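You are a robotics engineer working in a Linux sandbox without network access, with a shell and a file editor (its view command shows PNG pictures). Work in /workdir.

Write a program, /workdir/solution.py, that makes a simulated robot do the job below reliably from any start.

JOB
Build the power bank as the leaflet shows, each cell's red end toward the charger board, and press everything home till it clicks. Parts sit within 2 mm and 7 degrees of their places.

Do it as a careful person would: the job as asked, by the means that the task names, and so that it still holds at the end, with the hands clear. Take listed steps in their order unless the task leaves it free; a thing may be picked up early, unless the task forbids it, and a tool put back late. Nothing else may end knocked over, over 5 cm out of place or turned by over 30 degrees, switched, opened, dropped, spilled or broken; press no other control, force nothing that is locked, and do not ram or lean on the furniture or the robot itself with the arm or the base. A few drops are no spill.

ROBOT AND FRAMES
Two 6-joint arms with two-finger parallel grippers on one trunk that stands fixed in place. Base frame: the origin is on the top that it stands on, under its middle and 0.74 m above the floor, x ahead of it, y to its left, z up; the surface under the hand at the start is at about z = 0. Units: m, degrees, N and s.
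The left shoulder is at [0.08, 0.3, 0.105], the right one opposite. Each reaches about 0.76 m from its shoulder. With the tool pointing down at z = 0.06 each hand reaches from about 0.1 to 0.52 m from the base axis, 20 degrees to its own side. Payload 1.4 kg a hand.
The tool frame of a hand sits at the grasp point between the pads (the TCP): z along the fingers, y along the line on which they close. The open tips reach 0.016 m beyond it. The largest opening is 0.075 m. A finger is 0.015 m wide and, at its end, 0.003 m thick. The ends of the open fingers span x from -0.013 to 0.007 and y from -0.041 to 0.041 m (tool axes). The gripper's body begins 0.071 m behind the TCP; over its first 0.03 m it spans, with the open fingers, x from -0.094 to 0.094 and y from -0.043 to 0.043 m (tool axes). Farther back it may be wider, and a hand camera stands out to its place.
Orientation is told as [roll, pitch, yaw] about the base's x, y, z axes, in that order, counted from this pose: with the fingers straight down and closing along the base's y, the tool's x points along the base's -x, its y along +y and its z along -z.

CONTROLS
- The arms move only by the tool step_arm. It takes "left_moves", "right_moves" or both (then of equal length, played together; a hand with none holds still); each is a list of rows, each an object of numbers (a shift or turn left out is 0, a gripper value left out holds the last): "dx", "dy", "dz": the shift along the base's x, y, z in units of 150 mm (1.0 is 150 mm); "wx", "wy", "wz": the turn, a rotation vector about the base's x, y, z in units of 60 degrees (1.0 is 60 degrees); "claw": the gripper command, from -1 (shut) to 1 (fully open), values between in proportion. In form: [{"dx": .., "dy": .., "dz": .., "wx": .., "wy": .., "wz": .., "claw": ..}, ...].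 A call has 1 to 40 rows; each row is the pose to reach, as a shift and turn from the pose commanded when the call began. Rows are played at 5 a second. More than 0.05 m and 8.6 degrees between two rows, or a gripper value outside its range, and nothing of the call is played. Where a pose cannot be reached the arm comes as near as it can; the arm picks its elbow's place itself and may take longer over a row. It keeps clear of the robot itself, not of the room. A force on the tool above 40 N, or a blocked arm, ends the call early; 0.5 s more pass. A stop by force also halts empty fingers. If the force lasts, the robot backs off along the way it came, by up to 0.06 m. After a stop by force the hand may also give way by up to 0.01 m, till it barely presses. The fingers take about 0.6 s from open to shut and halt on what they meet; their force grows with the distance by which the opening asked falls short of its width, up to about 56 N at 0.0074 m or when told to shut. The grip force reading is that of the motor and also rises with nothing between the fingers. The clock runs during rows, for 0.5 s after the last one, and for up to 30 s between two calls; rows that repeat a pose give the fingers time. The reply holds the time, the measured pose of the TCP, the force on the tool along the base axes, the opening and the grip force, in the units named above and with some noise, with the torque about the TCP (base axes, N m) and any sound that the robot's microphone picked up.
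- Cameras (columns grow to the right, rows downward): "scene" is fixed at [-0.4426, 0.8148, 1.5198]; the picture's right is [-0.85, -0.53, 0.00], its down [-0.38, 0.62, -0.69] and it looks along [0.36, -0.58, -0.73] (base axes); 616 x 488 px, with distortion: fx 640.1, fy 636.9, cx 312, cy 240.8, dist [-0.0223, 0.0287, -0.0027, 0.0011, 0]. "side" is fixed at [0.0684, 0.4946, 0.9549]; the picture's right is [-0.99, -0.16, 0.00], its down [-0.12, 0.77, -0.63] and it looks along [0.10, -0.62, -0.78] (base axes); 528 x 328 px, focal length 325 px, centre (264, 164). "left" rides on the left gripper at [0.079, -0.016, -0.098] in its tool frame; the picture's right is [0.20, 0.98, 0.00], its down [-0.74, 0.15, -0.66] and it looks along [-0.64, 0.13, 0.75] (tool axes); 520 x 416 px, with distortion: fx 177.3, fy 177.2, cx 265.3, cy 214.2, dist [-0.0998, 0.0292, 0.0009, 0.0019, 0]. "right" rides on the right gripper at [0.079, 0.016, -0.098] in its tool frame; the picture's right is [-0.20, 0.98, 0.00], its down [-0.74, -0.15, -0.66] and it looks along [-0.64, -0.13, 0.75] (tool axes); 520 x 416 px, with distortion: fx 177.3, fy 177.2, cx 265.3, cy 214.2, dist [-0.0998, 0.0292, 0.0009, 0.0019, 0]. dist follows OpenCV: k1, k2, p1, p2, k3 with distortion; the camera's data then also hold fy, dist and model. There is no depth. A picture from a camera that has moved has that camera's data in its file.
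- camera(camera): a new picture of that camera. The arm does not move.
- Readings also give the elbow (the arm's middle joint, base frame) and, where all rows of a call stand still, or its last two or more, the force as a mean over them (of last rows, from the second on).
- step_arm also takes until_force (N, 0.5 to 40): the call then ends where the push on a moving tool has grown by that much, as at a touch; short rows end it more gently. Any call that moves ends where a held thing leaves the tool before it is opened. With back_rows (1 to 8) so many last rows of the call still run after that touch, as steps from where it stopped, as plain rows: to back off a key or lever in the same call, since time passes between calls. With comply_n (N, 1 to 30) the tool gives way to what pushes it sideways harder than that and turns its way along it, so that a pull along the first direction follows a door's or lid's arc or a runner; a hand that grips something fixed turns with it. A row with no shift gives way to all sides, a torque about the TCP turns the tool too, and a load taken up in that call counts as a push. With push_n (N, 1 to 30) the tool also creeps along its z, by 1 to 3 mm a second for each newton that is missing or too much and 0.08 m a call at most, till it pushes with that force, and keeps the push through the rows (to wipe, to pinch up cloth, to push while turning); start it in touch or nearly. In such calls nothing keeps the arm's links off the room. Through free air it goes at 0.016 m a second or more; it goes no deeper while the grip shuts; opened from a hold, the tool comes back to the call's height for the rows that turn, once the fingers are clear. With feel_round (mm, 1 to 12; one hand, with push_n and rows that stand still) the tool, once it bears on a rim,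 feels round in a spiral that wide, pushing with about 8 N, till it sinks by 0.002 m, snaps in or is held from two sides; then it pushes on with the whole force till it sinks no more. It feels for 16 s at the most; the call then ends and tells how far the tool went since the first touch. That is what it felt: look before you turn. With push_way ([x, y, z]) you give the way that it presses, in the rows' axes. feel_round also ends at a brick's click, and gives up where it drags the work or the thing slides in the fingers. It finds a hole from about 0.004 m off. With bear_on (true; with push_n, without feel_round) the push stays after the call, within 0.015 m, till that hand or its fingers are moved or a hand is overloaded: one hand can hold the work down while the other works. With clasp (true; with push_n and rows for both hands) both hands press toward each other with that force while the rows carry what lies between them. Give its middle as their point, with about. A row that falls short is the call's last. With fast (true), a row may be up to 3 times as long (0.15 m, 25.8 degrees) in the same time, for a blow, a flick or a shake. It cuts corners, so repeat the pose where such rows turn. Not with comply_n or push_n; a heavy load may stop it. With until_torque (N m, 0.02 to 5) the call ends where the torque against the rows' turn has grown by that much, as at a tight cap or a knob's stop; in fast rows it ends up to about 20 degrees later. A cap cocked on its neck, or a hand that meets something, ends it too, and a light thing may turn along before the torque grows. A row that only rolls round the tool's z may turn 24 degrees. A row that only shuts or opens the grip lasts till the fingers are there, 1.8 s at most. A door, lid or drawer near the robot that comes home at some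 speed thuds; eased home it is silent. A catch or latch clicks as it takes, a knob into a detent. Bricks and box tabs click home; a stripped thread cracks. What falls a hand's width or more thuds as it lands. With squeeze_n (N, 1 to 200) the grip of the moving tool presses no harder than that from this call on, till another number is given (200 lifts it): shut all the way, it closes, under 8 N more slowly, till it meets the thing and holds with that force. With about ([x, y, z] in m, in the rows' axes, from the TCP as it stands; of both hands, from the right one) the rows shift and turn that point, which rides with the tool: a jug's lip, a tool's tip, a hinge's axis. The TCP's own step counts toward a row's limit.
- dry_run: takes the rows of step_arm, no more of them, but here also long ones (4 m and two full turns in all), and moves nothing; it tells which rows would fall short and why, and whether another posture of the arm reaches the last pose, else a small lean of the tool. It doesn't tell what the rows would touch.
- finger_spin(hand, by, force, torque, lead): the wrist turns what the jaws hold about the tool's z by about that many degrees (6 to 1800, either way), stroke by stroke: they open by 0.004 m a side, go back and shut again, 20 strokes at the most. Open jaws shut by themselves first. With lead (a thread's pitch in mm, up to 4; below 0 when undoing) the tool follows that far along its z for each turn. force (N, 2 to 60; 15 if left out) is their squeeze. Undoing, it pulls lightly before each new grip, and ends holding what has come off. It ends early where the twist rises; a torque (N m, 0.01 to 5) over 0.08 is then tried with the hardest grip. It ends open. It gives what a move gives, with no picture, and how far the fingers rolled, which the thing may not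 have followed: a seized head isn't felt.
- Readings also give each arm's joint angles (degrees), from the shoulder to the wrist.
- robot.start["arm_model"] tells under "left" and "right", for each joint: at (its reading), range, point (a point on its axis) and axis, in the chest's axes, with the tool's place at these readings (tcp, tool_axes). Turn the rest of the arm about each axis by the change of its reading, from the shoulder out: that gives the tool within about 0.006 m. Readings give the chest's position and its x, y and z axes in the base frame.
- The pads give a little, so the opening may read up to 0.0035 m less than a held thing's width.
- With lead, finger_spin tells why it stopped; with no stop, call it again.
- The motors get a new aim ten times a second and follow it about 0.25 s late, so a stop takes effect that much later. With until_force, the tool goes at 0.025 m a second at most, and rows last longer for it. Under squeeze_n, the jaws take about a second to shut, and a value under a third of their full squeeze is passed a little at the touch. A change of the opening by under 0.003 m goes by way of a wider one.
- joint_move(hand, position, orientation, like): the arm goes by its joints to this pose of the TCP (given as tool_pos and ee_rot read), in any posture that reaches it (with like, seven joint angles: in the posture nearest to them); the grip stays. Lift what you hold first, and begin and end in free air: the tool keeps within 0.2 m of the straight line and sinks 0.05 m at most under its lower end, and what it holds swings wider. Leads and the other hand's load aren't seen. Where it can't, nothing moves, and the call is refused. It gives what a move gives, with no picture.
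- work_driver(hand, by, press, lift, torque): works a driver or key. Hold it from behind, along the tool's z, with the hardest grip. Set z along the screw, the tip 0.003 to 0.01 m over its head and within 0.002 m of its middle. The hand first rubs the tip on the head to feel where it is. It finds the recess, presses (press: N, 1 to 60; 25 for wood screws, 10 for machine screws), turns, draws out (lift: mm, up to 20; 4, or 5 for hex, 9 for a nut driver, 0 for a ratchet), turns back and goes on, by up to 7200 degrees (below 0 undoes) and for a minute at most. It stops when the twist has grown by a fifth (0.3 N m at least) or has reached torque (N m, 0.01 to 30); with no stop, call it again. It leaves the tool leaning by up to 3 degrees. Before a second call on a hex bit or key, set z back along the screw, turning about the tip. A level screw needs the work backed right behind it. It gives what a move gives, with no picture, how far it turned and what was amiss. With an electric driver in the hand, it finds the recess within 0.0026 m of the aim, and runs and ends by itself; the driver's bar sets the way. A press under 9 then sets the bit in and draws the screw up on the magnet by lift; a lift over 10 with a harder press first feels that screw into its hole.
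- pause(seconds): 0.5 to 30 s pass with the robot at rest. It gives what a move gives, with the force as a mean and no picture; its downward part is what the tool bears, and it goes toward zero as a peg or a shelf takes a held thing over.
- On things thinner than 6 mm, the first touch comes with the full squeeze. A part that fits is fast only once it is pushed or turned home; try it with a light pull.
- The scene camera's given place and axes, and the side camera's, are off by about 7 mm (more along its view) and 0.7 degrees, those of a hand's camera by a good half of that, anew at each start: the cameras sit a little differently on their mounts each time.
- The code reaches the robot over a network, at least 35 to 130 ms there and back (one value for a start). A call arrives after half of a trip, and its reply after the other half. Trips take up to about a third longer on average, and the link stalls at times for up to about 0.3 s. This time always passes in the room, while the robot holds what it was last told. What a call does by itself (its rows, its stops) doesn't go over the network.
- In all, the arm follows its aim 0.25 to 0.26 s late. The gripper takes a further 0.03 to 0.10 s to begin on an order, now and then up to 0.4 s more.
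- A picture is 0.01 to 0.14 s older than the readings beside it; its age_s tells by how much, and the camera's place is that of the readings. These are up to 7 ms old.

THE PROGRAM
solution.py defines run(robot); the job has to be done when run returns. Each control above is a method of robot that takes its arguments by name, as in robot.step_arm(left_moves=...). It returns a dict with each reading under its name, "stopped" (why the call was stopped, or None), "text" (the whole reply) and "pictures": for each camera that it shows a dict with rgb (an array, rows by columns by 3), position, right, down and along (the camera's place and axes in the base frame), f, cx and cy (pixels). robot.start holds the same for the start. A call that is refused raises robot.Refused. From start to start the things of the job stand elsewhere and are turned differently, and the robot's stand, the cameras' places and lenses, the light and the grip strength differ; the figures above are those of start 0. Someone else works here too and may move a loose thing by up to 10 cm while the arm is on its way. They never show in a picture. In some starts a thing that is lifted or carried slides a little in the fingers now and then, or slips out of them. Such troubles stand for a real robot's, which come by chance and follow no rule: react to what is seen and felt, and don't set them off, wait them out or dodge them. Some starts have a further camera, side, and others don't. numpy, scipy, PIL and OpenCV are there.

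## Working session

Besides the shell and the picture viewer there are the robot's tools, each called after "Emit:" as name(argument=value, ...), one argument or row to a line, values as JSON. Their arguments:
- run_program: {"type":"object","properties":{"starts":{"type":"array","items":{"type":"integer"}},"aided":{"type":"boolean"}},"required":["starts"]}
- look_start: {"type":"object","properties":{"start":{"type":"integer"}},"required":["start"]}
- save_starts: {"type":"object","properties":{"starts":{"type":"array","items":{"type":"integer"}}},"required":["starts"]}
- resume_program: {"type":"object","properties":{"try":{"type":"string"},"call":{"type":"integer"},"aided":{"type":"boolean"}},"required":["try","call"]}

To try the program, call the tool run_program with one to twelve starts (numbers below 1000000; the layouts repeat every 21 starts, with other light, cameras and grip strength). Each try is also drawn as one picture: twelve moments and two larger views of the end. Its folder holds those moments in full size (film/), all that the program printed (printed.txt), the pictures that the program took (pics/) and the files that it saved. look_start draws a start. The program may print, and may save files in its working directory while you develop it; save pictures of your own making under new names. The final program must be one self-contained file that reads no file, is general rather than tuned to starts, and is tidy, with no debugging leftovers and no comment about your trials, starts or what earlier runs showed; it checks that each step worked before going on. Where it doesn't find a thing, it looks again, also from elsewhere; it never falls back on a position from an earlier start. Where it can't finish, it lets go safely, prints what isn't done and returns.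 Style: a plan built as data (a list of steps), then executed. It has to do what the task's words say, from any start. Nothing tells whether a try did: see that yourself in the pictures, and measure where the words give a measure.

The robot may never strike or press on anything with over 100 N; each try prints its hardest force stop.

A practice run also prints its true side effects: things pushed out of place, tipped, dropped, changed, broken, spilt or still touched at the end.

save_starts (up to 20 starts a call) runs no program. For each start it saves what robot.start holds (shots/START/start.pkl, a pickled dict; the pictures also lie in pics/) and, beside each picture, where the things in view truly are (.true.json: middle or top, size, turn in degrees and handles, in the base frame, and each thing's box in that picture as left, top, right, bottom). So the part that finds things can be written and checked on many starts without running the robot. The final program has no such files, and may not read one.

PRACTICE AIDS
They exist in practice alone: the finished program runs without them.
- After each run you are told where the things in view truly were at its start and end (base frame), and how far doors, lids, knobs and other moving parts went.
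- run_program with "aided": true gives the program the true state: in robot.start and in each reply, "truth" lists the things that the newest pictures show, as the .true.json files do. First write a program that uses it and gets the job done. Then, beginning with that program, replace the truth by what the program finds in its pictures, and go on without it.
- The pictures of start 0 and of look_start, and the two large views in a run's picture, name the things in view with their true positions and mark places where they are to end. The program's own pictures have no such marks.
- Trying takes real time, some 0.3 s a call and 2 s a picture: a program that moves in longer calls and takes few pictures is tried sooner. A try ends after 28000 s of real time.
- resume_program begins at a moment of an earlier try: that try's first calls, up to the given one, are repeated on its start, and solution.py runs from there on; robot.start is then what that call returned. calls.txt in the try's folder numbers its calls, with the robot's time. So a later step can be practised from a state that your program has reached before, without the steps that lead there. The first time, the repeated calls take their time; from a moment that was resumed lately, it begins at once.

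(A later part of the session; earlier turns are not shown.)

```bash
cd /workdir; cat src/c_vision.py
```

```text
# ---------------------------------------------------------------- pictures

# For each colour, its first and last hue, its least and most saturation, and its least value.
HUES = {
    'red': (-15, 16, 0.42, 1, 0.15), 'orange': (16, 36, 0.45, 1, 0.2), 'yellow': (36, 62, 0.45, 1, 0.2),
    'green': (105, 170, 0.38, 1, 0.1), 'circuit': (95, 175, 0.13, 1, 0.1), 'cyan': (172, 210, 0.22, 1, 0.33),
    'blue': (206, 240, 0.28, 1, 0.15), 'table': (90, 168, 0.09, 0.33, 0.25),
}


class Lens:
    def __init__(self, picture):
        self.focal = np.array([picture['f'], picture.get('fy', picture['f'])])
        self.centre = np.array([picture['cx'], picture['cy']]) - 0.5
        self.bend = picture.get('dist', (0, 0, 0, 0, 0))
        self.size = np.array(picture['rgb'].shape[1::-1])

    def bent(self, flat):
        k1, k2, p1, p2, k3 = self.bend
        x, y = flat[..., 0], flat[..., 1]
        r = x * x + y * y
        gain = 1 + r * (k1 + r * (k2 + r * k3))
        return np.stack([x * gain + 2 * p1 * x * y + p2 * (r + 2 * x * x),
                         y * gain + 2 * p2 * x * y + p1 * (r + 2 * y * y)], -1)

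    def pixels(self, points):
        return self.bent(points[..., :2] / np.maximum(points[..., 2:], 1)) * self.focal + self.centre

    def rays(self, pixels):
        flat = wanted = (np.asarray(pixels, float) - self.centre) / self.focal
        for _ in range(20):
            flat = flat + 0.6 * (wanted - self.bent(flat))
        return np.concatenate([flat, np.ones_like(flat[..., :1])], -1)

    def holds(self, pixels, border=4):
        return ((pixels > border) & (pixels < self.size - 1 - border)).all(-1)


def sample(image, pixels, way=cv2.INTER_CUBIC):
    flat = np.clip(pixels.reshape(-1, 2), -9, 9999).astype(np.float32)
    rows = np.vstack([flat, np.zeros((512 - len(flat) % 512, 2), np.float32)]).reshape(-1, 512, 2)
    values = cv2.remap(image, rows, None, way, borderMode=cv2.BORDER_REPLICATE)
    return values.reshape(-1, *image.shape[2:])[:len(flat)].reshape(pixels.shape[:-1] + image.shape[2:])


@dataclass
class Fit:
    """A pose found in a picture, with the share of the edges in view that bear it out."""
    pose: np.ndarray
    doubt: np.ndarray
    support: float = 0.0
    seen: float = 0.0


def blended(a, b):
    """The pose that best agrees with two fits."""
    gain = a.doubt @ np.linalg.inv(a.doubt + b.doubt)
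    return Fit(nudged(a.pose, gain @ offset(b.pose, a.pose)), a.doubt - gain @ a.doubt, b.support, b.seen)


class View:
    """A picture of the hand camera, with the hand's pose and opening when it was taken."""

    def __init__(self, rgb, lens, joints, hand, mount, opening):
        self.rgb, self.lens, self.joints, self.opening = rgb, lens, joints, opening
        self.hand, self.mount = hand, mount

    @property
    def camera(self):
        return self.hand @ self.mount

    def mask(self, colour):
        hue, saturation, value = hsv_of(self)
        if colour in ('white', 'silver'):
            return (value > 0.36) & (saturation < 0.2) & ((np.abs(hue - 190) > 110) | (saturation < 0.06))
        if colour == 'black':
            return (value < 0.3) & (saturation < 0.3)
        if colour == 'shade':
            return (value < 0.62 * cv2.morphologyEx(value, cv2.MORPH_CLOSE, np.ones((17, 17)))) & (value < 0.25)
        first, last, palest, fullest, darkest = HUES[colour]
        return ((hue - first) % 360 < last - first) & (saturation > palest) & (saturation <= fullest) & (value > darkest)

    def shows(self, colour, points):
        """1 for the points that show the colour, 0 for those that do not, nan for those out of sight."""
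        shown = sample(self.mask(colour).astype(np.uint8), self.pixels(points), cv2.INTER_NEAREST)
        return np.where(self.in_sight(points), shown, np.nan)

    def patches(self, colour, height):
        """The patches of a colour as rectangles on a level: middle, length, width and heading."""
        mask = cv2.morphologyEx(self.mask(colour).astype(np.uint8), cv2.MORPH_CLOSE, np.ones((3, 3), np.uint8))
        for contour in cv2.findContours(mask, cv2.RETR_EXTERNAL, cv2.CHAIN_APPROX_NONE)[0]:
            if cv2.contourArea(contour) >= 6:
                points = self.on_level(contour[::len(contour) // 40 + 1, 0], height)
                if length(points - self.camera[:3, 3]).max() < 520:
                    middle, (a, b), angle = cv2.minAreaRect(points[:, :2].astype(np.float32))
                    yield np.r_[middle, height], max(a, b), min(a, b), angle + 90 * (b > a)

    def tint_at(self, points, colour):
        return sample(self.rgb, self.pixels(points)) @ TINTS[colour]

    def pixels(self, points):
        return self.lens.pixels(carry(inverse(self.camera), points))

    def on_level(self, pixels, height):
        """Where the rays through these pixels meet the level plane at that height."""
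        rays, eye = self.lens.rays(pixels) @ self.camera[:3, :3].T, self.camera[:3, 3]
        return eye + rays * ((height - eye[2]) / np.minimum(rays[..., 2], -1e-3))[..., None]

    def in_sight(self, points, others=()):
        """Which points are in the picture and hidden neither by the hand nor by the other shapes."""
        eye, clear = self.camera[:3, 3], self.lens.holds(self.pixels(points))
        hand = [(FINGERS[s], self.hand @ frame((0, s * self.opening / 2, 0))) for s in (-1, 1)]
        for shape, pose in hand + [(GRIPPER, self.hand)] + list(others):
            middle = carry(pose, shape.middle) - eye
            near = clear & (length(np.cross(unit(points - eye), middle)) < shape.radius + 2)
            if near.any():
                back = inverse(pose)
                clear[near] = ~shape.hides(carry(back, eye), carry(back, points[near]), 0.7)
        return clear

    def edges(self, shape, pose, others=()):
        """The shape's edges in sight, and which share of those that face the camera they are."""
        edges = shape.edges(carry(inverse(pose), self.camera[:3, 3]))
        clear = self.in_sight(carry(pose, edges.points), others)
        return edges[clear], clear.sum() / max(len(edges), 1)

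    def traced(self, edges, pose):
        """The edges' pixels, and there the ways along them and into their colour."""
        lay = inverse(self.camera) @ pose
        pixels, ahead, inside = (self.lens.pixels(carry(lay, edges.points + 0.05 * way))
                                 for way in (0, edges.along, edges.inward))
        along = unit(ahead - pixels)
        across = along[:, ::-1] * (1, -1)
        return pixels, along, across * np.sign((across * (inside - pixels)).sum(1))[:, None]

    def misses(self, edges, pose, reach):
        """How many pixels off the picture shows each edge, how surely, and how a step would move it."""
        pixels, along, across = self.traced(edges, pose)
        steps = np.arange(-reach - 1, reach + 1.1, 0.5)
        grid = (pixels[:, None, None] + steps[:, None, None] * across[:, None, None] +
                np.array([-0.8, 0, 0.8])[:, None] * along[:, None, None])
        profile = np.einsum('nstc,nc->ns', sample(self.rgb, grid), TINT_TABLE[edges.colours]) / 3
        rise, steps = profile[:, 2:] - profile[:, :-2], steps[2:-2]
        before, here, after = rise[:, :-2], rise[:, 1:-1], rise[:, 2:]
        merit = np.where((here >= before) & (here > after), np.minimum(here, 30), 0)
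        best = np.arange(len(edges)), (merit * np.exp(-0.8 * (steps / reach) ** 2)).argmax(1)
        vertex = (before - after)[best] / np.minimum((before - 2 * here + after)[best], -1e-6)
        points, back = carry(pose, edges.points), inverse(self.camera)
        moves = np.stack([((self.lens.pixels(carry(back, points + 0.01 * axis)) - pixels) * across).sum(1)
                          for axis in np.eye(3)], 1) / 0.01
        turns = np.radians(np.cross(points - pose[:3, 3], moves))
        return (steps[best[1]] + np.clip(vertex, -2, 2) / 4, np.clip(merit[best] / 8 - 0.3, 0, 1),
                np.hstack([moves, turns]), edges.colours)

    def fit(self, shape, guess, doubt, others=(), start=None, reach=4):
        """The shape's pose in this picture; doubt is the covariance of the guess."""
        pose = guess if start is None else start
        for turn, reach in enumerate((reach, reach, (reach + 2) // 2, 2, 2, 2)):
            if turn % 2 == 0:
                edges, seen = self.edges(shape, pose, others)
            if len(edges) < 8:
                return Fit(guess, doubt)
            step, cover, agree = settle_edges([self.misses(edges, pose, reach)], offset(guess, pose), doubt, reach)
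            pose = nudged(pose, step)
        return Fit(pose, cover, agree, seen)

    def loosened(self, fit, slack):
        """The fit with more doubt: the slack, and its distance, which a single picture tells poorly."""
        ray = np.r_[fit.pose[:3, 3] - self.camera[:3, 3], 0, 0, 0] / 30
        return Fit(fit.pose, fit.doubt + slack + np.outer(ray, ray), fit.support, fit.seen)

    def likeness(self, shape, pose, others=()):
        """The least share, over the shape's colours, of its edges that have their colour inside them."""
        edges, _ = self.edges(shape, pose, others)
        if len(edges) < 8:
            return 0
        pixels, _, across = self.traced(edges, pose)
        shares = [1]
        for index in np.unique(edges.colours):
            mine = edges.colours == index
            if COLOURS[index] in (*HUES, 'black') and mine.sum() >= 6:
                mask = self.mask(COLOURS[index]).astype(np.uint8)
                inside = [sample(mask, pixels[mine] + k * across[mine], cv2.INTER_NEAREST) for k in (1, 2, 3)]
                shares.append(np.max(inside, 0).mean())
        return min(shares)

    def search(self, shape, poses, span, others=(), keep=3, step=1.5):
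        """Those of the poses, each shifted on its level by up to span, that suit the picture best."""
        found = []
        for pose in poses:
            edges, seen = self.edges(shape, pose, others)
            if len(edges) < 8:
                continue
            edges = edges[::len(edges) // 70 + 1]
            pixels, _, across = self.traced(edges, pose)
            points = carry(pose, edges.points)
            rates = np.array([self.pixels(points + axis) - pixels for axis in np.eye(3)[:2]])
            axes = [np.linspace(-span, span, 2 * int(min(span * np.median(length(r)) / step, 24)) + 3) for r in rates]
            shifts = np.stack(np.meshgrid(*axes), -1).reshape(-1, 2)
            spots = np.rint(pixels + np.tensordot(shifts, rates, 1)).astype(int)
            u, v = np.clip(spots, 0, self.lens.size - 1).transpose(2, 0, 1)
            mix = (across[:, :, None] * TINT_TABLE[edges.colours][:, None]).reshape(-1, 6).astype(np.float32)
            rise = np.einsum('snc,nc->sn', slopes_of(self)[v, u], mix)
            merit = np.clip(rise / 7, -0.3, 1).mean(1) * min(1, 0.5 + seen)
            found.append((merit.max(), frame((*shifts[merit.argmax()], 0)) @ pose))
        return [pose for _, pose in sorted(found, key=lambda f: -f[0])[:keep]]


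@functools.lru_cache(4)
def hsv_of(view):
    return cv2.split(cv2.cvtColor(cv2.GaussianBlur(view.rgb, (0, 0), 0.6) / 255, cv2.COLOR_RGB2HSV))


@functools.lru_cache(2)
def slopes_of(view):
    soft = cv2.GaussianBlur(view.rgb, (0, 0), 1.0)
    return np.dstack([cv2.Sobel(soft, cv2.CV_32F, *way) / 8 for way in ((1, 0), (0, 1))])


def settle_edges(measures, pull, doubt, reach):
    """The step that best meets the measured edges and the guess, its covariance, and the share met."""
    miss, sure, slope, colours = (np.concatenate(column) for column in zip(*measures))
    blurs = colours[:, None] == np.unique(colours)
    slope, pull = np.c_[slope, blurs], np.r_[pull, np.zeros(blurs.shape[1])]
    prior = np.eye(len(pull)) / 0.3 ** 2
    prior[:6, :6] = np.linalg.inv(doubt)
    worth = min(1, 40 / len(miss)) / 0.3 ** 2
    step = np.zeros(len(pull))
    for width in reach * np.array([1, 0.6, 0.4, 0.3]):
        weight = worth * sure / (1 + ((miss - slope @ step) / width) ** 2) ** 2
        cover = np.linalg.inv(slope.T @ (slope * weight[:, None]) + prior)
        step = cover @ (slope.T @ (weight * miss) + prior @ pull)
    agree = (np.abs(miss - slope @ step) < 0.8) & (sure > 0.3)
    return step[:6], cover[:6, :6], agree.mean()


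def find_mount(views, given):
    """The camera's true pose in the hand's frame, from the outline of the fingers in the views."""
    alike = [View(v.rgb, v.lens, v.joints, np.eye(4), given, v.opening) for v in views]
    edges = [finger_edges(v.opening) for v in views]
    open_views = [v for v in alike if v.opening > 70]
    bright = cv2.GaussianBlur(np.percentile([v.rgb.mean(2) for v in open_views], 80, 0).astype(np.float32), (0, 0), 1)
    outline = finger_edges(75)

    def contrast(shift):
        pixels, _, across = open_views[0].traced(outline, frame(shift))
        return np.minimum(sample(bright, pixels - 1.5 * across) - sample(bright, pixels + 1.5 * across), 50).mean()

    pose = frame(max(itertools.product(range(-12, 13, 2), range(-10, 11, 2), range(-12, 13, 4)), key=contrast))
    for reach in (5, 4, 3, 2, 2, 2):
        measures = [v.misses(e, pose, reach) for v, e in zip(alike, edges)]
        step, _, _ = settle_edges(measures, offset(np.eye(4), pose), spread(5, 5, 5, 0.3, 0.3, 0.3), reach)
        pose = nudged(pose, step)
    return inverse(pose) @ given
```

```bash
cd /workdir; cat src/d_arm.py src/e_kit.py
```

```text
# ---------------------------------------------------------------- the arm

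JOINTS = [0, 1, 3, 4, 5, 6]
STIFFNESS = np.array([85, 85, 85, 10, 10, 10]) * np.pi / 180 * 1000
DRAG = np.array([0.3, 0.42, 0.55, 0.45, 0.4, 0.35])
SHIVER = np.array([1.3, 1.7, -1.7, 1.3, -1.3, 1.3])


def shivering(joints, size=1.0):
    """A dying shiver about the joint angles, which frees the joints from their friction."""
    return [joints + SHIVER * share * (-1) ** k for k, share in enumerate(np.linspace(size, 0, round(12 * size)))]


class Chain:
    """The arm's kinematics, with errors: offsets of the joints, the stand's height and lean, the sag."""

    # Joint offsets, their sag under the hand's weight, the stand's height and lean, the hand's mounting.
    USUAL = np.array([0, 0, 0, 0, 0, 0.16, 0.03, 0.95, 1.3, 0, 0, -0.77, -1.4, 0, 0, 0.1, 0])
    DOUBTS = np.array([3, 3, 3, 3, 3, 0.03, 0.05, 0.25, 0.3, 1.5, 0.2, 0.2, 0.6, 0.8, 0.7, 0.2, 0.2])

    def __init__(self, start):
        model, chest = start['arm_model']['right'], np.array(start['chest position'])
        self.zero, self.limits = np.array(model['at'])[JOINTS], np.array(model['range'])[JOINTS]
        self.points = 1000 * (np.array(model['point'])[JOINTS] + chest)
        self.axes = unit(np.array(model['axis'])[JOINTS])
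        self.rest = from_axes(1000 * (model['tcp'] + chest), *model['tool_axes']) @ TIP
        self.foot = self.points[0] * (1, 1, 0)
        self.set_errors(np.zeros(len(self.DOUBTS)))

    def set_errors(self, errors):
        self.errors = errors
        self.offsets, self.sag = np.r_[0, errors[:5]], np.r_[0, errors[5:9], 0]
        self.stand = frame((0, 0, errors[9]), (*errors[10:12], 0))
        self.hand = self.rest @ frame(errors[12:15], (*errors[15:17], 0))

    def stiff_links(self, angles):
        pose, points, axes = self.stand, [], []
        for point, axis, angle in zip(self.points, self.axes, np.radians(angles)):
            points.append(pose[:3, :3] @ point + pose[:3, 3])
            axes.append(pose[:3, :3] @ axis)
            turn = np.eye(4)
            turn[:3, :3] = cv2.Rodrigues(axis * angle)[0]
            turn[:3, 3] = point - turn[:3, :3] @ point
            pose = pose @ turn
        return pose @ self.hand, np.array(points), np.array(axes)

    def links(self, joints):
        """The hand's pose, and a point on each joint's axis and that axis."""
        angles = joints + self.offsets - self.zero
        pose, points, axes = self.stiff_links(angles)
        if not self.sag.any():
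            return pose, points, axes
        levers = carry(pose, (-40, 0, -110)) - points
        return self.stiff_links(angles + self.sag * (levers[:, 0] * axes[:, 1] - levers[:, 1] * axes[:, 0]) / 100)

    def pose(self, joints):
        return self.links(joints)[0]

    def rates(self, joints):
        """The hand's pose, and the step that it makes for a degree of each joint."""
        pose, points, axes = self.links(joints)
        return pose, np.vstack([np.radians(np.cross(axes, pose[:3, 3] - points)).T, axes.T])

    def solve(self, pose, joints=None):
        """The joint angles for a pose of the hand, or None."""
        if joints is None:
            wrist = carry(pose, (-45, 0, -150)) - self.foot
            swing = heading(wrist)
            joints = np.array([swing, 15, 95, 60, 90, wrapped(swing - heading(np.cross(pose[:3, 1], UP)))])
        for _ in range(20):
            now, rates = self.rates(joints)
            error = offset(pose, now)
            if np.abs(error).max() < 1e-3:
                return joints
            change = np.linalg.solve(rates.T @ rates + 1e-5 * np.eye(6), rates.T @ error)
            joints = joints + change * min(1, 30 / np.abs(change).max())
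        return None

    def calibrate(self, sights):
        """Fits the errors to sights of one thing at rest: pairs of a view and the thing's fit there."""
        held = [inverse(view.hand) @ fit.pose for view, fit in sights]
        weights = [np.linalg.cholesky(np.linalg.inv(fit.doubt + spread(0.5, 0.5, 0.5, 0.2, 0.2, 0.2))).T
                   for _, fit in sights]

        def thing(guess):
            return frame((guess[0], guess[1], 0), (0, 0, guess[2]))

        def misfit(guess):
            self.set_errors(guess[3:])
            return np.concatenate([weight @ offset(self.pose(view.joints) @ lay, thing(guess))
                                   for (view, _), lay, weight in zip(sights, held, weights)])

        first = sights[0][1].pose
        guess = np.r_[first[:2, 3], heading(first[:3, 0]), self.errors]
        prior = np.diag(np.r_[0, 0, 0, self.DOUBTS ** -2.0])
        for width in (1000, 1000, 10, 4, 3):
            gaps = misfit(guess)
            slopes = np.array([misfit(guess + 0.05 * step) - gaps for step in np.eye(len(guess))]) / 0.05
            trust = np.repeat(1 / (1 + (length(gaps.reshape(-1, 6)) / width) ** 2), 6)
            guess = guess - np.linalg.solve(slopes * trust @ slopes.T + prior,
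                                            slopes * trust @ gaps + prior @ (guess - np.r_[0, 0, 0, self.USUAL]))
        return thing(guess), length(misfit(guess).reshape(-1, 6))

    def slack(self, joints):
        return np.minimum(joints - self.limits[:, 0], self.limits[:, 1] - joints).min()


class Arm:
    """The right arm. Its soft joints are steered one by one, allowing for their friction."""

    def __init__(self, robot):
        self.robot = robot
        self.snaps = self.pops = 0
        self.told, self.chain = Chain(robot.start), Chain(robot.start)
        self.chain.set_errors(Chain.USUAL)
        self.read(robot.start)
        self.aim, self.goal = self.reading, self.joints
        self.trim = np.zeros(6)

    def read(self, reply):
        turn = Rotation.from_euler('xyz', reply['right_ee_rot'], degrees=True).as_rotvec(degrees=True)
        self.reading = frame(1000 * np.array(reply['right_tool_pos']), turn) @ DOWN
        rough = np.array(reply['right_joint angles'])[JOINTS]
        joints = self.told.solve(self.reading @ TIP, rough)
        self.joints = rough if joints is None else joints
        self.opening = 1000 * reply['right_width']
        heard = ' '.join(line for line in reply['text'].splitlines() if line.startswith('heard'))
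        self.snaps += heard.count('snap') + heard.count('click')
        self.pops += heard.count('pop')
        self.force = np.array(reply.get('right_mean force', reply['right_force']))

    @property
    def pose(self):
        return self.chain.pose(self.joints)

    def solve(self, pose):
        joints = self.chain.solve(pose, self.goal)
        if joints is None:
            raise Trouble('a pose is out of reach')
        return joints

    def rows(self, poses, opening=None):
        claw = {} if opening is None else {'claw': float(np.clip(opening / 37.5 - 1, -1, 1))}
        steps = [offset(pose, self.aim) / np.repeat((150, 60), 3) for pose in poses]
        return [dict(zip(('dx', 'dy', 'dz', 'wx', 'wy', 'wz'), step.tolist()), **claw) for step in steps]

    def allows(self, path, opening=None):
        """Whether the robot itself finds the path, and a shiver at its end, in reach and clear of its body."""
        path = path[::-(len(path) // 36 + 1)][::-1] + [path[-1] + SHIVER, path[-1] - SHIVER]
        rows = self.rows([self.told.pose(joints) @ inverse(TIP) for joints in path], opening)
        return 'fall short' not in self.robot.dry_run(right_moves=rows)['text']

    def play(self, path, opening=None, **options):
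        """Sends the joint angles of the path as rows."""
        poses, last = [], self.aim
        for joints in path:
            pose = self.told.pose(np.clip(joints + self.trim, *(self.told.limits + (0.3, -0.3)).T)) @ inverse(TIP)
            step = offset(pose, last)
            count = int(max(length(step[:3]) / 45, length(step[3:]) / 8)) + 1
            poses += [nudged(last, step * (k + 1) / count) for k in range(count)]
            last = pose
        self.goal = path[-1]
        for first in range(0, len(poses), 40):
            some = poses[first:first + 40]
            reply = self.robot.step_arm(right_moves=self.rows(some, opening), **options)
            self.read(reply)
            if reply['stopped'] or 'out of reach' in reply['text'] or 'would meet' in reply['text']:
                self.aim, self.goal = self.reading, self.joints
                raise Trouble(reply['stopped'] or 'a pose is out of reach')
            self.aim = some[-1]

    def glide(self, pose, opening=None, pace=8, push=0, shake=0):
        """Goes straight to the pose, leading each joint by its friction; there it pushes down (N) or shakes."""
        start = self.chain.pose(self.goal)
        step = offset(pose, start)
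        count = int(max(length(step[:3]) / pace, length(step[3:]) / 5)) + 1
        path = [self.solve(nudged(start, step * k / count)) for k in range(count + 1)]
        led = [b + DRAG * np.clip((b - a) / (0.1 / count), -1, 1) for a, b in zip(path, path[1:])]
        end = shivering(path[-1], shake) if shake else led[-1:] * 3 + path[-1:]
        self.play(led + end, opening)

    def push(self, pose, force):
        """Aims so far under the pose that the fingertips press down there with about that force (N)."""
        joints = self.solve(pose)
        bent = joints - force * np.degrees(self.chain.rates(joints)[1][2]) / STIFFNESS
        self.play([(self.goal + bent) / 2, bent, bent])

    def settle(self, pose, within=0.7, opening=None, tries=4):
        """Brings the fingertips to the pose, as read from the joints; returns how far off they stay."""
        joints = self.solve(pose)
        for _ in range(tries):
            self.play(shivering(joints), opening)
            error = offset(self.pose, pose)
            if length(error[:3]) < 4:
                self.trim = np.clip(self.trim + 0.3 * (joints - self.joints), -0.8, 0.8)
            if length(error[:2]) < within and abs(error[2]) < 2 * within:
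                break
        return length(error[:2])

    def grip(self, opening, squeeze=None):
        """Moves the fingers alone."""
        self.play([self.goal] * 4, opening, **({'squeeze_n': squeeze} if squeeze else {}))


# ---------------------------------------------------------------- the kit

@dataclass
class Hint:
    """A patch of colour that gives a part away: its sizes, where on the part it lies, and the
    headings that the part may have, counted from the patch's."""
    colour: str
    long: tuple
    short: tuple
    anchor: tuple
    headings: tuple


def around(*middles, reach=5):
    return tuple(m + d for m in middles for d in (-reach, 0, reach))


def strip_hints(colour):
    return [Hint(colour, (42, 85), (1, 50), (0, 0, 10), around(90, reach=6))]


HINTS = {
    'shell': [Hint('white', (110, 260), (45, 130), (0, 0, 15), around(0, reach=4) + (-9, 9))],
    'lid': [Hint('blue', (120, 225), (45, 105), (0, 0, 5), around(0, 180, reach=4))],
    'cell': [Hint('green', (38, 90), (10, 40), (4, 0, 0), around(0, 180, reach=8)),
             Hint('red', (8, 36), (4, 26), (-28.5, 0, 0), tuple(range(0, 360, 12)))],
    'strap': [Hint('orange', (45, 90), (7, 36), (0, 0, 5), around(90))],
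    'board': [Hint('silver', (9, 30), (7, 24), (-4.5, y, 8), around(0, 90, 180, 270, reach=12)) for y in (-21, 21)],
    'display': [Hint('cyan', (7, 28), (4, 22), (0, 0, 16), tuple(range(0, 180, 12)))],
    'cap': [Hint('blue', (6, 34), (4, 18), (0, 0, 8), (0,))],
    'red strip': strip_hints('red'), 'yellow strip': strip_hints('yellow'), 'black strip': strip_hints('shade'),
}

# The heights at which a part's frame may lie: on its holder or a tray, or on the table.
LEVELS = {
    'shell': (0,), 'lid': (16.4, 0), 'cell': (9, 14), 'strap': (10, 0), 'board': (13, 0), 'display': (0, 5),
    'cap': (0, 5), 'red strip': (5,), 'yellow strip': (5,), 'black strip': (5,),
}

# Points that show more of a colour than those opposite, and so tell a part's two ends apart.
TELLS = {
    'shell': ('red', PLUS_SIGNS),
    'lid': ('gap', np.array([(x, y, 5.4) for x in (-76, -72) for y in (-1, 3, 7)])),
}

LOOSE = spread(10, 10, 3, 0.3, 0.3, 10)
TILTED = spread(10, 10, 4, 3, 3, 10)


def merit(fit):
    return fit.support * fit.seen ** 0.3


def best_fit(view, kind, poses, span, doubt=None, others=(), reach=4):
    """The best fit that starts from one of the poses, or None if the picture bears none out."""
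    shape, fits = LOOKS[kind], []
    doubt = (TILTED if kind == 'cell' else LOOSE) if doubt is None else doubt
    for pose in view.search(shape, poses, span, others):
        fit = view.fit(shape, pose, doubt, others, reach=reach)
        if fit.support > 0.6 and fit.seen > 0.35 and view.likeness(shape, fit.pose, others) > 0.5:
            fits.append(fit)
    return max(fits, key=merit, default=None)


def on_its_level(kind, fit):
    """The fit laid flat on one of the part's usual levels, if it is close to that."""
    level = min(LEVELS[kind], key=lambda height: abs(height + 0.7 - fit.pose[2, 3])) + 0.7
    if abs(level - fit.pose[2, 3]) > 2.5 or abs(fit.pose[2, 0]) > 0.07:
        return fit
    return blended(fit, Fit(levelled(fit.pose, level), spread(99, 99, 0.5, 0.2, 0.2, 99)))


def right_way_round(view, kind, fit):
    """Turns the fit end for end if need be; tells whether the picture settles that."""
    if kind not in TELLS:
        return True
    colour, points = TELLS[kind]
    ends = [carry(fit.pose, points * (s, s, 1)) for s in (1, -1)]
    tints = [view.tint_at(p[seen], colour).mean() if (seen := view.in_sight(p)).sum() >= 3 else np.nan for p in ends]
    if tints[1] > tints[0]:
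        fit.pose = fit.pose @ frame(turn=(0, 0, 180))
    return abs(tints[1] - tints[0]) > 12


def sightings(view, kind, wanted, doubt=None, reach=4):
    """Fits of all the parts of a kind that the view shows at places that are wanted."""
    found = []
    for hint in HINTS[kind]:
        levels = LEVELS[kind]
        for middle, long, short, angle in view.patches(hint.colour, levels[0] + hint.anchor[2]):
            known = any(SHAPES[kind].distance(carry(inverse(f.pose), middle)) < 5 for f in found)
            if known or not (hint.long[0] < long < hint.long[1] and hint.short[0] < short < hint.short[1] and wanted(middle)):
                continue
            spots = [view.on_level(view.pixels(middle), level + hint.anchor[2]) for level in levels]
            poses = [frame(spot, (0, 0, angle + turn)) @ frame(-np.array(hint.anchor))
                     for spot in spots for turn in hint.headings]
            fit = best_fit(view, kind, poses, 5 + 0.1 * long, doubt, reach=reach)
            if fit and right_way_round(view, kind, fit):
                found.append(fit)
    return found
```

```bash
cd /workdir; cat src/f_room.py src/g_grips.py
```

```text
# ---------------------------------------------------------------- the room

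# Balls that cover the hand but for its fingers: middle, radius, and the radius kept from the arm itself.
HAND_BALLS = np.array([(77, 16, -100, 23, 23), (-45, 0, -110, 48, 0), (-17, 36, -80, 26, 45), (-17, -36, -80, 26, 45),
                       (-15, 45, -55, 20, 28), (-15, -45, -55, 20, 28), (-45, 42, -65, 20, 0), (-45, -42, -65, 20, 0)], float)
LEAFLET_LEAN = np.radians(22)
CRUISE = 42


def load_of(opening, kind=None, hold=None):
    """The corners of the fingers, and of the part that they hold, in the hand's frame."""
    fingers = [finger_points(side, opening)[:2].reshape(-1, 3) for side in (-1, 1)]
    return np.vstack(fingers + ([carry(inverse(hold), SHAPES[kind].corners)] if kind else []))


def distance_to_segment(points, a, b):
    share = np.clip((points - a) @ (b - a) / ((b - a) @ (b - a)), 0, 1)
    return length(points - a - share[:, None] * (b - a))


class Room:
    """What the arm keeps clear of. Until the wall and the leaflets are seen, it assumes them close by."""

    def __init__(self, chain):
        self.chain = chain
        self.wall = frame((300, -630, 0), (0, 0, -90))
        self.stand = frame((470, -300, 0))
        self.leaflets = np.arange(-500, 700, 10.0)

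    def measure(self, views):
        """Finds the lines where the table meets the wall and the leaflets; their x points off the table."""
        self.wall = self.border(views, -90, range(270, 520, 4), np.arange(20, 420, 8.0)) @ frame((10, 0, 0))
        self.stand = self.border(views, 0, range(380, 560, 4), np.arange(-280, 100, 8.0))
        along = np.arange(-500, 700, 10.0)
        behind = carry(self.stand, [(x, y, 0) for y in along for x in (12, 20, 28)])
        self.leaflets = along[~(share_shown(views, 'table', behind).reshape(-1, 3).mean(1) > 0.6)]

    def border(self, views, way, distances, along):
        best, distances = [], np.array(distances)
        for turn in np.arange(-8, 8.1, 1):
            line_frame = frame(self.chain.foot, (0, 0, way + turn))
            points = carry(line_frame, [(x, y, 0) for x in distances for y in along])
            table = share_shown(views, 'table', points).reshape(len(distances), -1)
            steps = np.nan_to_num(table[:-4] + table[1:-3] - table[3:-1] - table[4:]).mean(1) / 2
            best.append((steps.max(), line_frame @ frame((distances[steps.argmax() + 2], 0, 0))))
        contrast, pose = max(best, key=lambda b: b[0])
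        if contrast < 0.15:
            raise Trouble("the table's border was not seen")
        return pose

    def gaps(self, points):
        """How far each point is from the wall, the leaflets and the mast."""
        x, y, z = carry(inverse(self.stand), points).T
        before = z * np.sin(LEAFLET_LEAN) - x * np.cos(LEAFLET_LEAN)
        beside = np.abs(y[:, None] - np.r_[self.leaflets, 1e4]).min(1) - 10
        return np.min([-carry(inverse(self.wall), points)[:, 0], np.maximum(before, beside), length(points[:, :2]) - 62], 0)

    def gap(self, joints, load):
        """The least room that the arm has, and its load: the corners of the fingers and of what they hold."""
        hand, points, _ = self.chain.links(joints)
        balls, sizes, load = carry(hand, HAND_BALLS[:, :3]), HAND_BALLS[:, 3], carry(hand, load)
        column = self.chain.foot, self.chain.foot + (0, 0, 70)
        return np.concatenate([
            self.gaps(points[2:]) - (45, 48, 55, 45), self.gaps(balls) - sizes, self.gaps(load), balls[:, 2] - sizes,
            distance_to_segment(balls, *column) - HAND_BALLS[:, 4] - 30, distance_to_segment(load, *column) - 38,
            distance_to_segment(balls, points[1], points[2]) - HAND_BALLS[:, 4] - 27]).min()

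    def strain(self, pose, load):
        """How awkward a pose of the hand is; inf if the arm cannot take it."""
        joints = self.chain.solve(pose)
        if joints is None:
            return np.inf
        slack, gap = self.chain.slack(joints), self.gap(joints, load)
        if slack < 2.5 or gap < 8:
            return np.inf
        return abs(joints[5]) / 60 + np.exp((10 - slack) / 5) + np.exp((25 - gap) / 10)

    def leg(self, a, b):
        """Joint angles from a to b, along which the fingertips' height changes evenly."""
        ends = self.chain.pose(a), self.chain.pose(b)
        count = int(max(np.abs(b - a).max() / 7, length(ends[1][:3, 3] - ends[0][:3, 3]) / 35)) + 2
        path = []
        for share in np.sin(np.linspace(0, np.pi / 2, count + 1)[1:]) * 0.4 + np.linspace(0, 0.6, count + 1)[1:]:
            joints = a + share * (b - a)
            pose = self.chain.pose(joints)
            lack = ends[0][2, 3] + share * (ends[1][2, 3] - ends[0][2, 3]) - pose[2, 3]
            level = self.chain.solve(raised(pose, lack), joints)
            path.append(level if level is not None and (lack > 0 or self.chain.slack(level) > 2) else joints)
        return path

    def routes(self, start, goal, load):
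        """The clear ways between two sets of joint angles: direct, or by poses nearer to the middle."""
        def hub(joints):
            swing = np.clip(joints[0], -30, 30)
            pose = frame(self.chain.foot + 240 * direction(swing) + (0, 0, 70), (0, 0, swing - joints[5])) @ DOWN
            return self.chain.solve(pose, np.r_[swing, 10, 100, 60, 90, joints[5]])

        least = min(self.gap(start, load) - 3, self.gap(goal, load) - 3, 15)
        for stops in ([], [hub(start)], [hub(goal)], [hub(start), hub(goal)]):
            stops = [start, *stops, goal]
            path = [joints for a, b in zip(stops, stops[1:]) for joints in self.leg(a, b)]
            if all(self.gap(joints, load) > least for joints in path):
                yield path


def share_shown(views, colour, points):
    """For each point, the share of the views that show the colour there, the nearer ones counting more."""
    shown = np.array([view.shows(colour, points) for view in views])
    weights = np.array([length(points - view.camera[:3, 3]) ** -4 for view in views]) * np.isfinite(shown)
    return np.nansum(shown * weights, 0) / np.where(weights.any(0), weights.sum(0), np.nan)


# ---------------------------------------------------------------- grips

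@dataclass
class Grip:
    """A way to hold a part: between which point's sides, turned how, how wide, and how far the tips
    reach beyond that point. One that does not fit serves only to move the part. To let go, the
    fingers open by the slack."""
    point: tuple
    yaw: float
    width: float
    depth: float
    fits: bool = True
    cost: float = 0.0
    slack: float = 4.0

    def hold(self, pitch=0, roll=0, skew=0):
        """The hand's pose in the part's frame."""
        return (frame(self.point, (0, 0, self.yaw + skew)) @ DOWN @ frame(turn=(0, pitch, 0)) @ frame(turn=(roll, 0, 0)) @
                frame((0, 0, self.depth)))


def both_ways(point, yaw, *rest, **options):
    return [Grip(point, yaw + turn, *rest, **options) for turn in (0, 180)]


STRIP_GRIPS = both_ways((0, 0, 15), 90, 3, 0.5)
RED_STRIP_GRIPS = both_ways((0, 12, 15), 90, 3, 0.5) + both_ways((0, -12, 15), 90, 3, 0.5)
GRIPS = {
    'board': both_ways((-3, 0, 6.5), 0, 54.6, 0.8, slack=2.4),
    'cap': [Grip((0, 0, 11), 0, 8, 3, slack=3)],
    'display': [Grip((0, y, 12), 90, 14, 3, cost=abs(y) / 4, slack=2.6) for y in (-3, 0, 3)] + [Grip((0, 0, 11), 0, 18, 3, False)],
    'red strip': RED_STRIP_GRIPS, 'yellow strip': STRIP_GRIPS, 'black strip': STRIP_GRIPS,
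    'cell': both_ways((0, 0, 0), 0, 18, 3) + both_ways((0, 0, 0), 90, 65, 3, False) +
            [grip for x in (-16, 16) for grip in both_ways((x, 0, 0), 0, 18, 3, cost=2)],
    'strap': [Grip((0, 0, 5), 90, 14, 2), Grip((0, 0, 5), 0, 68, 2, cost=1)],
    'lid': both_ways((0, 0, 4), 0, 68, 2),
}

# The turns about its upright axis that leave a part as it is.
TWINS = {'cap': range(0, 360, 15), 'display': (0, 180), 'strap': (0, 180),
         'red strip': (0, 180), 'yellow strip': (0, 180), 'black strip': (0, 180)}

# How far the hand may pitch, roll and skew from a grip. The pads square the part up as they close.
LEANS = {
    'lid': ((0,), (0,), (0,)), 'board': ((0, 12), (0,), (0,)), 'strap': ((0, 12, 24), (0, 10), (0,)),
    'cell': ((0, 12, 24, 35), (0, 12, 24), (0,)), 'cap': ((0, 12, 24, 35), (0, 10), (0,)),
    'display': ((0, 12, 24, 33), (0, 10), (0, 22)),
}


def twins(kind, pose):
    return [pose @ frame(turn=(0, 0, turn)) for turn in TWINS.get(kind, (0,))]


def finger_room(hand, openings, others, floor=-100):
    """The least distance of the fingers, and of the rest of the hand, from the other shapes and the floor."""
    skin = [SKIN[s] + (0, s * opening / 2, 0) for s in (-1, 1) for opening in openings]
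    points = carry(hand, np.vstack(skin + [HAND_BALLS[:, :3]]))
    sizes = np.r_[np.zeros(len(points) - len(HAND_BALLS)), HAND_BALLS[:, 3]]
    gaps = [(shape.distance(carry(inverse(pose), points)) - sizes).min() for shape, pose in others
            if (length(points - carry(pose, shape.middle)) - sizes).min() < shape.radius + 3]
    return min(gaps + [points[:, 2].min() - floor])


def underside(kind, pose):
    return carry(pose, SHAPES[kind].corners)[:, 2].min()


def drawn_back(hand, load, height):
    """The hand drawn back along its fingers until none of its load is under that height."""
    lack = max(0, height - carry(hand, load)[:, 2].min())
    return hand @ frame((0, 0, lack / hand[2, 2]))


@dataclass
class Pick:
    """A grip on a part: the hand's pose in the part's frame, its opening, and its hold once the part is lifted."""
    grip: Grip
    reach: np.ndarray
    opening: float
    hold: np.ndarray
    cost: float


def picks(room, kind, pose, others):
    """The picks that the arm can make, roughly the easiest first."""
    leans = itertools.product(*map(either_way, LEANS.get(kind, ((0, 12, 24), (0,), (0,)))))
    ways = [(grip.cost + sum((np.abs(lean) / (12, 8, 7)) ** 1.5), grip, lean) for lean in leans for grip in GRIPS[kind]]
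    floor = min(underside(kind, pose), 5) - 0.5
    for cost, grip, lean in sorted(ways, key=lambda way: way[0]):
        width = grip.width + abs(lean[2]) / 5
        load = load_of(min(width + 8, 75))
        for twin in twins(kind, np.eye(4)):
            reach = twin @ grip.hold(*lean)
            strain = room.strain(pose @ reach, load)
            if strain < np.inf and room.strain(drawn_back(pose @ reach, load, CRUISE + 8), load) < np.inf:
                for spare in (6, 4, 2.2):
                    opening = min(width + 2 * spare, 75)
                    if finger_room(pose @ reach, (opening, grip.width), others, floor) > 0.6:
                        yield Pick(grip, reach, opening, grip.hold(lean[0]), cost + strain + (6 - spare) / 2)
                        break


def drop_height(hand, grip, others):
    """How far above this pose the fingers must stay so that they have room to let go."""
    for height in np.arange(0, 22, 0.5):
        if finger_room(raised(hand, height), (grip.width, grip.width + grip.slack - 0.4), others) > 0.4:
            return height
    return np.inf


def landing(room, kind, hold, grip, seat, others):
    """The best of the poses in which the part, held so, can be seated: its cost, and that pose."""
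    load = load_of(grip.width, kind, hold)
    options = [(room.strain(twin @ hold, load), twin) for twin in twins(kind, seat)]
    options = [(strain + drop_height(twin @ hold, grip, others) / 2, twin) for strain, twin in
               sorted(options, key=lambda option: option[0])[:6]
               if strain < np.inf and room.strain(drawn_back(twin @ hold, load, CRUISE), load) < np.inf]
    return min(options, key=lambda option: option[0], default=(np.inf, seat))
```

```bash
cd /workdir; cat src/h_bench.py
```

```text
# ---------------------------------------------------------------- the bench

# Places to look from: bearing and distance from the arm's foot, the hand's yaw and its pitch.
FIRST_LOOKS = [(45, 200, 0, 0), (20, 200, 0, 0), (-5, 200, 0, 0), (-30, 200, 0, 0)]
FURTHER_LOOKS = [(-55, 200, 0, 0), (-80, 190, 20, 0), (-55, 350, 0, -12), (-35, 400, 0, -15), (-5, 370, 0, -12),
                 (25, 390, 0, -15), (50, 330, 0, -10), (65, 200, 0, 0), (30, 170, 0, 22), (-35, 170, 0, 22)]

# The hand's yaw, pitch and roll, and its distance, for the looks at the shell that calibrate the arm.
TOUR = [(0, 0, 0, 60), (45, -20, 0, 70), (95, 0, 0, 60), (55, 15, 0, 80), (10, 0, 20, 70), (0, 22, 0, 70),
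        (-10, 0, -20, 70), (-55, 15, 0, 80), (-95, 0, 0, 60), (-45, -20, 0, 70), (0, -25, 0, 80)]

ROUGH = spread(20, 20, 10, 4, 4, 8)
ARM_SLACK = spread(0.6, 0.6, 0.6, 0.3, 0.3, 0.3)
RESTING = spread(4, 4, 1, 0.6, 0.6, 4)
TABLE = np.stack(np.meshgrid(np.arange(-60, 540, 5.0), np.arange(-740, 100, 5.0), [0], indexing='ij'), -1)[:, :, 0]


def camera_pose(picture):
    return from_axes(1000 * np.array(picture['position']), picture['right'], picture['down'], picture['along'])


@dataclass(eq=False)
class Part:
    kind: str
    pose: np.ndarray
    worth: float = 0.0
    tried: list = field(default_factory=list)

    @property
    def body(self):
        return SHAPES[self.kind], self.pose

    @property
    def middle(self):
        return carry(self.pose, SHAPES[self.kind].middle)

    def overlaps(self, other):
        if other.kind == self.kind and length((other.middle - self.middle)[:2]) < 16:
            return True
        return any(SHAPES[a.kind].distance(carry(inverse(a.pose), b.middle)) < 3 for a, b in ((self, other), (other, self)))


class Bench:
    """Moves the hand about, and keeps what its camera has shown of the things on the table."""

    def __init__(self, robot):
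        self.robot, self.arm = robot, Arm(robot)
        self.room = Room(self.arm.chain)
        picture = robot.start['pictures']['right']
        self.lens, self.gains = Lens(picture), np.ones(3, np.float32)
        self.mount = self.given = inverse(self.arm.reading @ TIP) @ camera_pose(picture)
        self.shell = None
        self.loose = []
        self.seated = []
        self.held = None
        self.bare = np.zeros(TABLE.shape[:2], bool)

    def assembly(self):
        """The shell and what is seated in it; the seated parts' poses are kept in the shell's frame."""
        return [(SHAPES['shell'], self.shell)] + [(SHAPES[p.kind], self.shell @ p.pose) for p in self.seated]

    def others(self, but=None):
        return self.assembly() + [part.body for part in self.loose if part is not but and part.worth > 0.2]

    def load(self, opening=None):
        """The corners of the fingers and of the held part, whose pose is kept in the hand's frame."""
        opening = max(self.arm.opening, opening or 0)
        return load_of(opening, self.held.kind, inverse(self.held.pose)) if self.held else load_of(opening)

    def in_hand(self, view):
        return [(SHAPES[self.held.kind], view.hand @ self.held.pose)] if self.held else []

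    def way(self, pose, opening=None, start=None):
        """Joint angles that lead to the pose over the top of everything on the table."""
        chain, load = self.arm.chain, self.load(opening)
        start = self.arm.goal if start is None else start
        up = chain.solve(drawn_back(chain.pose(start), load, CRUISE), start)
        over, goal = chain.solve(drawn_back(pose, load, CRUISE)), chain.solve(pose)
        if over is None or goal is None:
            raise Unreachable('a pose is out of reach')
        up = start if up is None else up
        rise, sink = (self.room.leg(a, b) if np.abs(a - b).max() > 0.3 else [] for a, b in ((start, up), (over, goal)))
        for route in self.room.routes(up, over, load):
            if self.arm.allows(rise + route + sink, opening):
                return rise + route + sink
        raise Unreachable('there is no clear way')

    def travel(self, pose, opening=None):
        self.arm.play(self.way(pose, opening), opening)

    def look(self):
        picture = self.robot.camera(camera='right')['pictures']['right']
        joints = self.arm.told.solve(camera_pose(picture) @ inverse(self.given), self.arm.joints)
        view = View(picture['rgb'] * self.gains, self.lens, joints, self.arm.chain.pose(joints), self.mount, self.arm.opening)
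        return view

    def looks_from(self, poses, openings=(None,)):
        """The views from those of the poses that the arm can take."""
        for pose, opening in zip(poses, itertools.cycle(openings)):
            if self.room.strain(pose, self.load(opening)) < np.inf:
                with contextlib.suppress(Unreachable):
                    self.travel(pose, opening)
                    yield self.look()

    def outlooks(self, places):
        return [frame(self.arm.chain.foot + distance * direction(bearing) + (0, 0, 110), (0, 0, bearing + yaw)) @
                frame(turn=(0, pitch, 0)) @ DOWN for bearing, distance, yaw, pitch in places]

    def tour(self):
        bearing = heading(self.shell[:3, 3] - self.arm.chain.foot)
        poses = [frame(self.shell[:3, 3] + (0, 0, 24), (0, 0, bearing + yaw)) @ frame(turn=(roll, pitch, 0)) @ DOWN @
                 frame((-30, 0, -distance)) for yaw, pitch, roll, distance in TOUR]
        return [drawn_back(pose, load_of(75), CRUISE + 25) for pose in poses]

    def get_bearings(self):
        """Finds the camera's true place on the hand, the arm's errors, the room and the parts."""
        views = list(self.looks_from(self.outlooks(FIRST_LOOKS), (75, 15)))
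        grey = np.mean([view.rgb[375:410, 260:330].mean((0, 1)) for view in views], 0)
        self.gains = self.gains * (grey.mean() / grey)
        for view in views:
            view.rgb *= grey.mean() / grey
        self.fit_mount(views)
        further = self.looks_from(self.outlooks(FURTHER_LOOKS))
        while not self.calibrate(views):
            views.append(next(further, None))
            if views[-1] is None:
                raise Trouble('the shell is nowhere to be seen')
        for _ in range(4):
            tour = list(self.looks_from(self.tour(), (75, 15)))
            self.fit_mount(views + tour)
            agreeing = self.calibrate(tour + views)
            views = tour + views[:12]
            self.room.measure(views)
            if agreeing >= 10:
                break
            views = list(self.looks_from(self.outlooks(FIRST_LOOKS), (75, 15)))
            self.calibrate(views)
        else:
            raise Trouble('the views of the shell do not agree')
        further = list(self.looks_from(self.outlooks(FURTHER_LOOKS), (15,)))
        self.room.measure(views + further)
        for view in views[-4:] + further:
            self.notice(view)

    def fit_mount(self, views):
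        self.mount = find_mount(views, self.given)
        for view in views:
            view.mount = self.mount

    def calibrate(self, views):
        """Fits the arm's errors and the shell's pose to the views; tells how many of them agree."""
        sights = [(view, fit) for view in views
                  for fit in sightings(view, 'shell', lambda spot: spot[0] < 450 and spot[1] < 0, ROUGH, 6)
                  if fit.support > 0.75 and fit.seen > 0.5]
        if not sights:
            return 0
        self.shell, misfits = self.arm.chain.calibrate(sights)
        for view in views:
            view.hand = self.arm.chain.pose(view.joints)
        return (misfits < 4).sum() if np.mean(misfits < 4) > 0.7 else 1

    def on_table(self, spot):
        """Whether a loose part of the kit can lie at this spot."""
        ahead, aside = carry(inverse(self.room.stand), spot)[:2]
        free = np.abs(self.room.leaflets - aside).min(initial=99) > 10
        inside = (np.abs(carry(inverse(self.shell), spot)[:2]) < (89, 34)).all()
        return -750 < carry(inverse(self.room.wall), spot)[0] < 0 and ahead < 35 * free and spot[0] > 0 and not inside

    def notice(self, view, within=600):
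        """Takes note of the bare table and of the loose parts that the view shows near the hand."""
        self.bare |= view.shows('table', TABLE.reshape(-1, 3)).reshape(self.bare.shape) == 1
        for kind in HINTS:
            if kind != 'shell':
                for fit in sightings(view, kind, lambda spot: self.on_table(spot) and length((spot - view.hand[:3, 3])[:2]) < within):
                    self.note(Part(kind, fit.pose, merit(fit) ** 4 * 200 / length(fit.pose[:3, 3] - view.camera[:3, 3])))

    def note(self, part):
        """Adds the part to the loose ones, unless one that was seen better lies in its place."""
        rivals = [old for old in self.loose if old.overlaps(part)]
        if all(part.worth > old.worth * (0.7 if old.kind == part.kind else 1) for old in rivals):
            self.loose = [old for old in self.loose if old not in rivals] + [part]

    def find(self, kind):
        """A loose part of that kind, the likeliest first; looks round if none is known."""
        views = self.looks_from(self.outlooks(FIRST_LOOKS + FURTHER_LOOKS), (15,))
        while not (known := [part for part in self.loose if part.kind == kind]):
            view = next(views, None)
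            if view is None:
                raise Trouble(f'no {kind} is to be seen')
            self.notice(view)
        return max(known, key=lambda part: part.worth)

    def vantages(self, part, hand, eyes):
        """Poses near this one of the hand from which the camera sees the part otherwise than from these eyes."""
        load, options = self.load(), []
        for turn, x, y in itertools.product((0, -40, 40, -80, 80), (-75, -40, 0, 30), (-80, -50, -16, 20, 50)):
            pose = frame((*part.middle[:2], 0), (0, 0, heading(hand[:3, 0]) + 180 + turn)) @ DOWN @ frame((x, y, -CRUISE - 8))
            ray = unit(part.middle - carry(pose, self.mount[:3, 3]))
            angle = min(angle_between(part.middle - eye, ray) for eye in eyes)
            edgewise = 'strip' in part.kind and abs(ray @ part.pose[:3, 0]) < 0.3
            if angle > 15 and (x < 0 or abs(y) > 40):
                options.append((max(0, 30 - angle) / 4 + abs(turn) / 30 + length((x, y)) / 80 + 3 * edgewise, pose))
        options = sorted(options, key=lambda option: option[0])[:60]
        return [pose for cost, pose in sorted(options, key=lambda option: option[0] + self.room.strain(option[1], load))]

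    def locate(self, part, hand, opening):
        """Looks at a loose part from two sides; returns its fit, or forgets the part if it is not there."""
        eyes, fits = [carry(hand, self.mount[:3, 3])], []
        for _ in range(3):
            view = next(self.looks_from(self.vantages(part, hand, eyes), (opening,)), None)
            if view is None:
                raise Trouble(f'the {part.kind} cannot be looked at')
            eyes.append(view.camera[:3, 3])
            if fit := self.sight_loose(view, part, 6 if fits else 12):
                fits.append(view.loosened(fit, ARM_SLACK))
                part.pose, part.worth = fit.pose, 9
            if len(fits) == 2:
                fit = on_its_level(part.kind, blended(*fits))
                part.pose = fit.pose
                self.notice(view, 150)
                return fit
            if not fits and len(eyes) > 2:
                break
        self.loose.remove(part)
        self.notice(view)
        return None

    def sight_loose(self, view, part, span):
        """A fit of a loose part near where it is thought to be, or None."""
        poses = [part.pose @ frame(turn=(0, 0, turn)) for turn in (-span / 2, 0, span / 2)]
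        return best_fit(view, part.kind, poses, span)

    def sight_shell(self, view):
        """Updates the shell's pose from the view; tells whether it shows the shell."""
        others = self.assembly()[1:] + self.in_hand(view)
        level = levelled(self.shell, self.shell[2, 3])
        fit = view.fit(SHAPES['shell'], level, RESTING, others, self.shell)
        for turns, span in (((-3, 0, 3), 8), (range(-12, 13, 3), 25)):
            if fit.support < 0.88:
                found = best_fit(view, 'shell', [level @ frame(turn=(0, 0, turn)) for turn in turns], span, RESTING, others)
                fit = max(filter(None, (fit, found)), key=merit)
        if fit.support > 0.8:
            self.shell = fit.pose
        return fit.support > 0.8

    def sight_held(self, view, doubt):
        """Updates the held part's pose in the hand from the view; tells whether it shows the part."""
        pose = view.hand @ self.held.pose
        axes = np.kron(np.eye(2), view.hand[:3, :3])
        axes[:3, 3:] = np.radians(np.cross(axes[3:, 3:].T, pose[:3, 3] - view.hand[:3, 3])).T
        fit = view.fit(SHAPES[self.held.kind], pose, axes @ doubt @ axes.T)
        if fit.support > 0.45:
            self.held.pose = inverse(view.hand) @ fit.pose
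        return fit.support > 0.45
```

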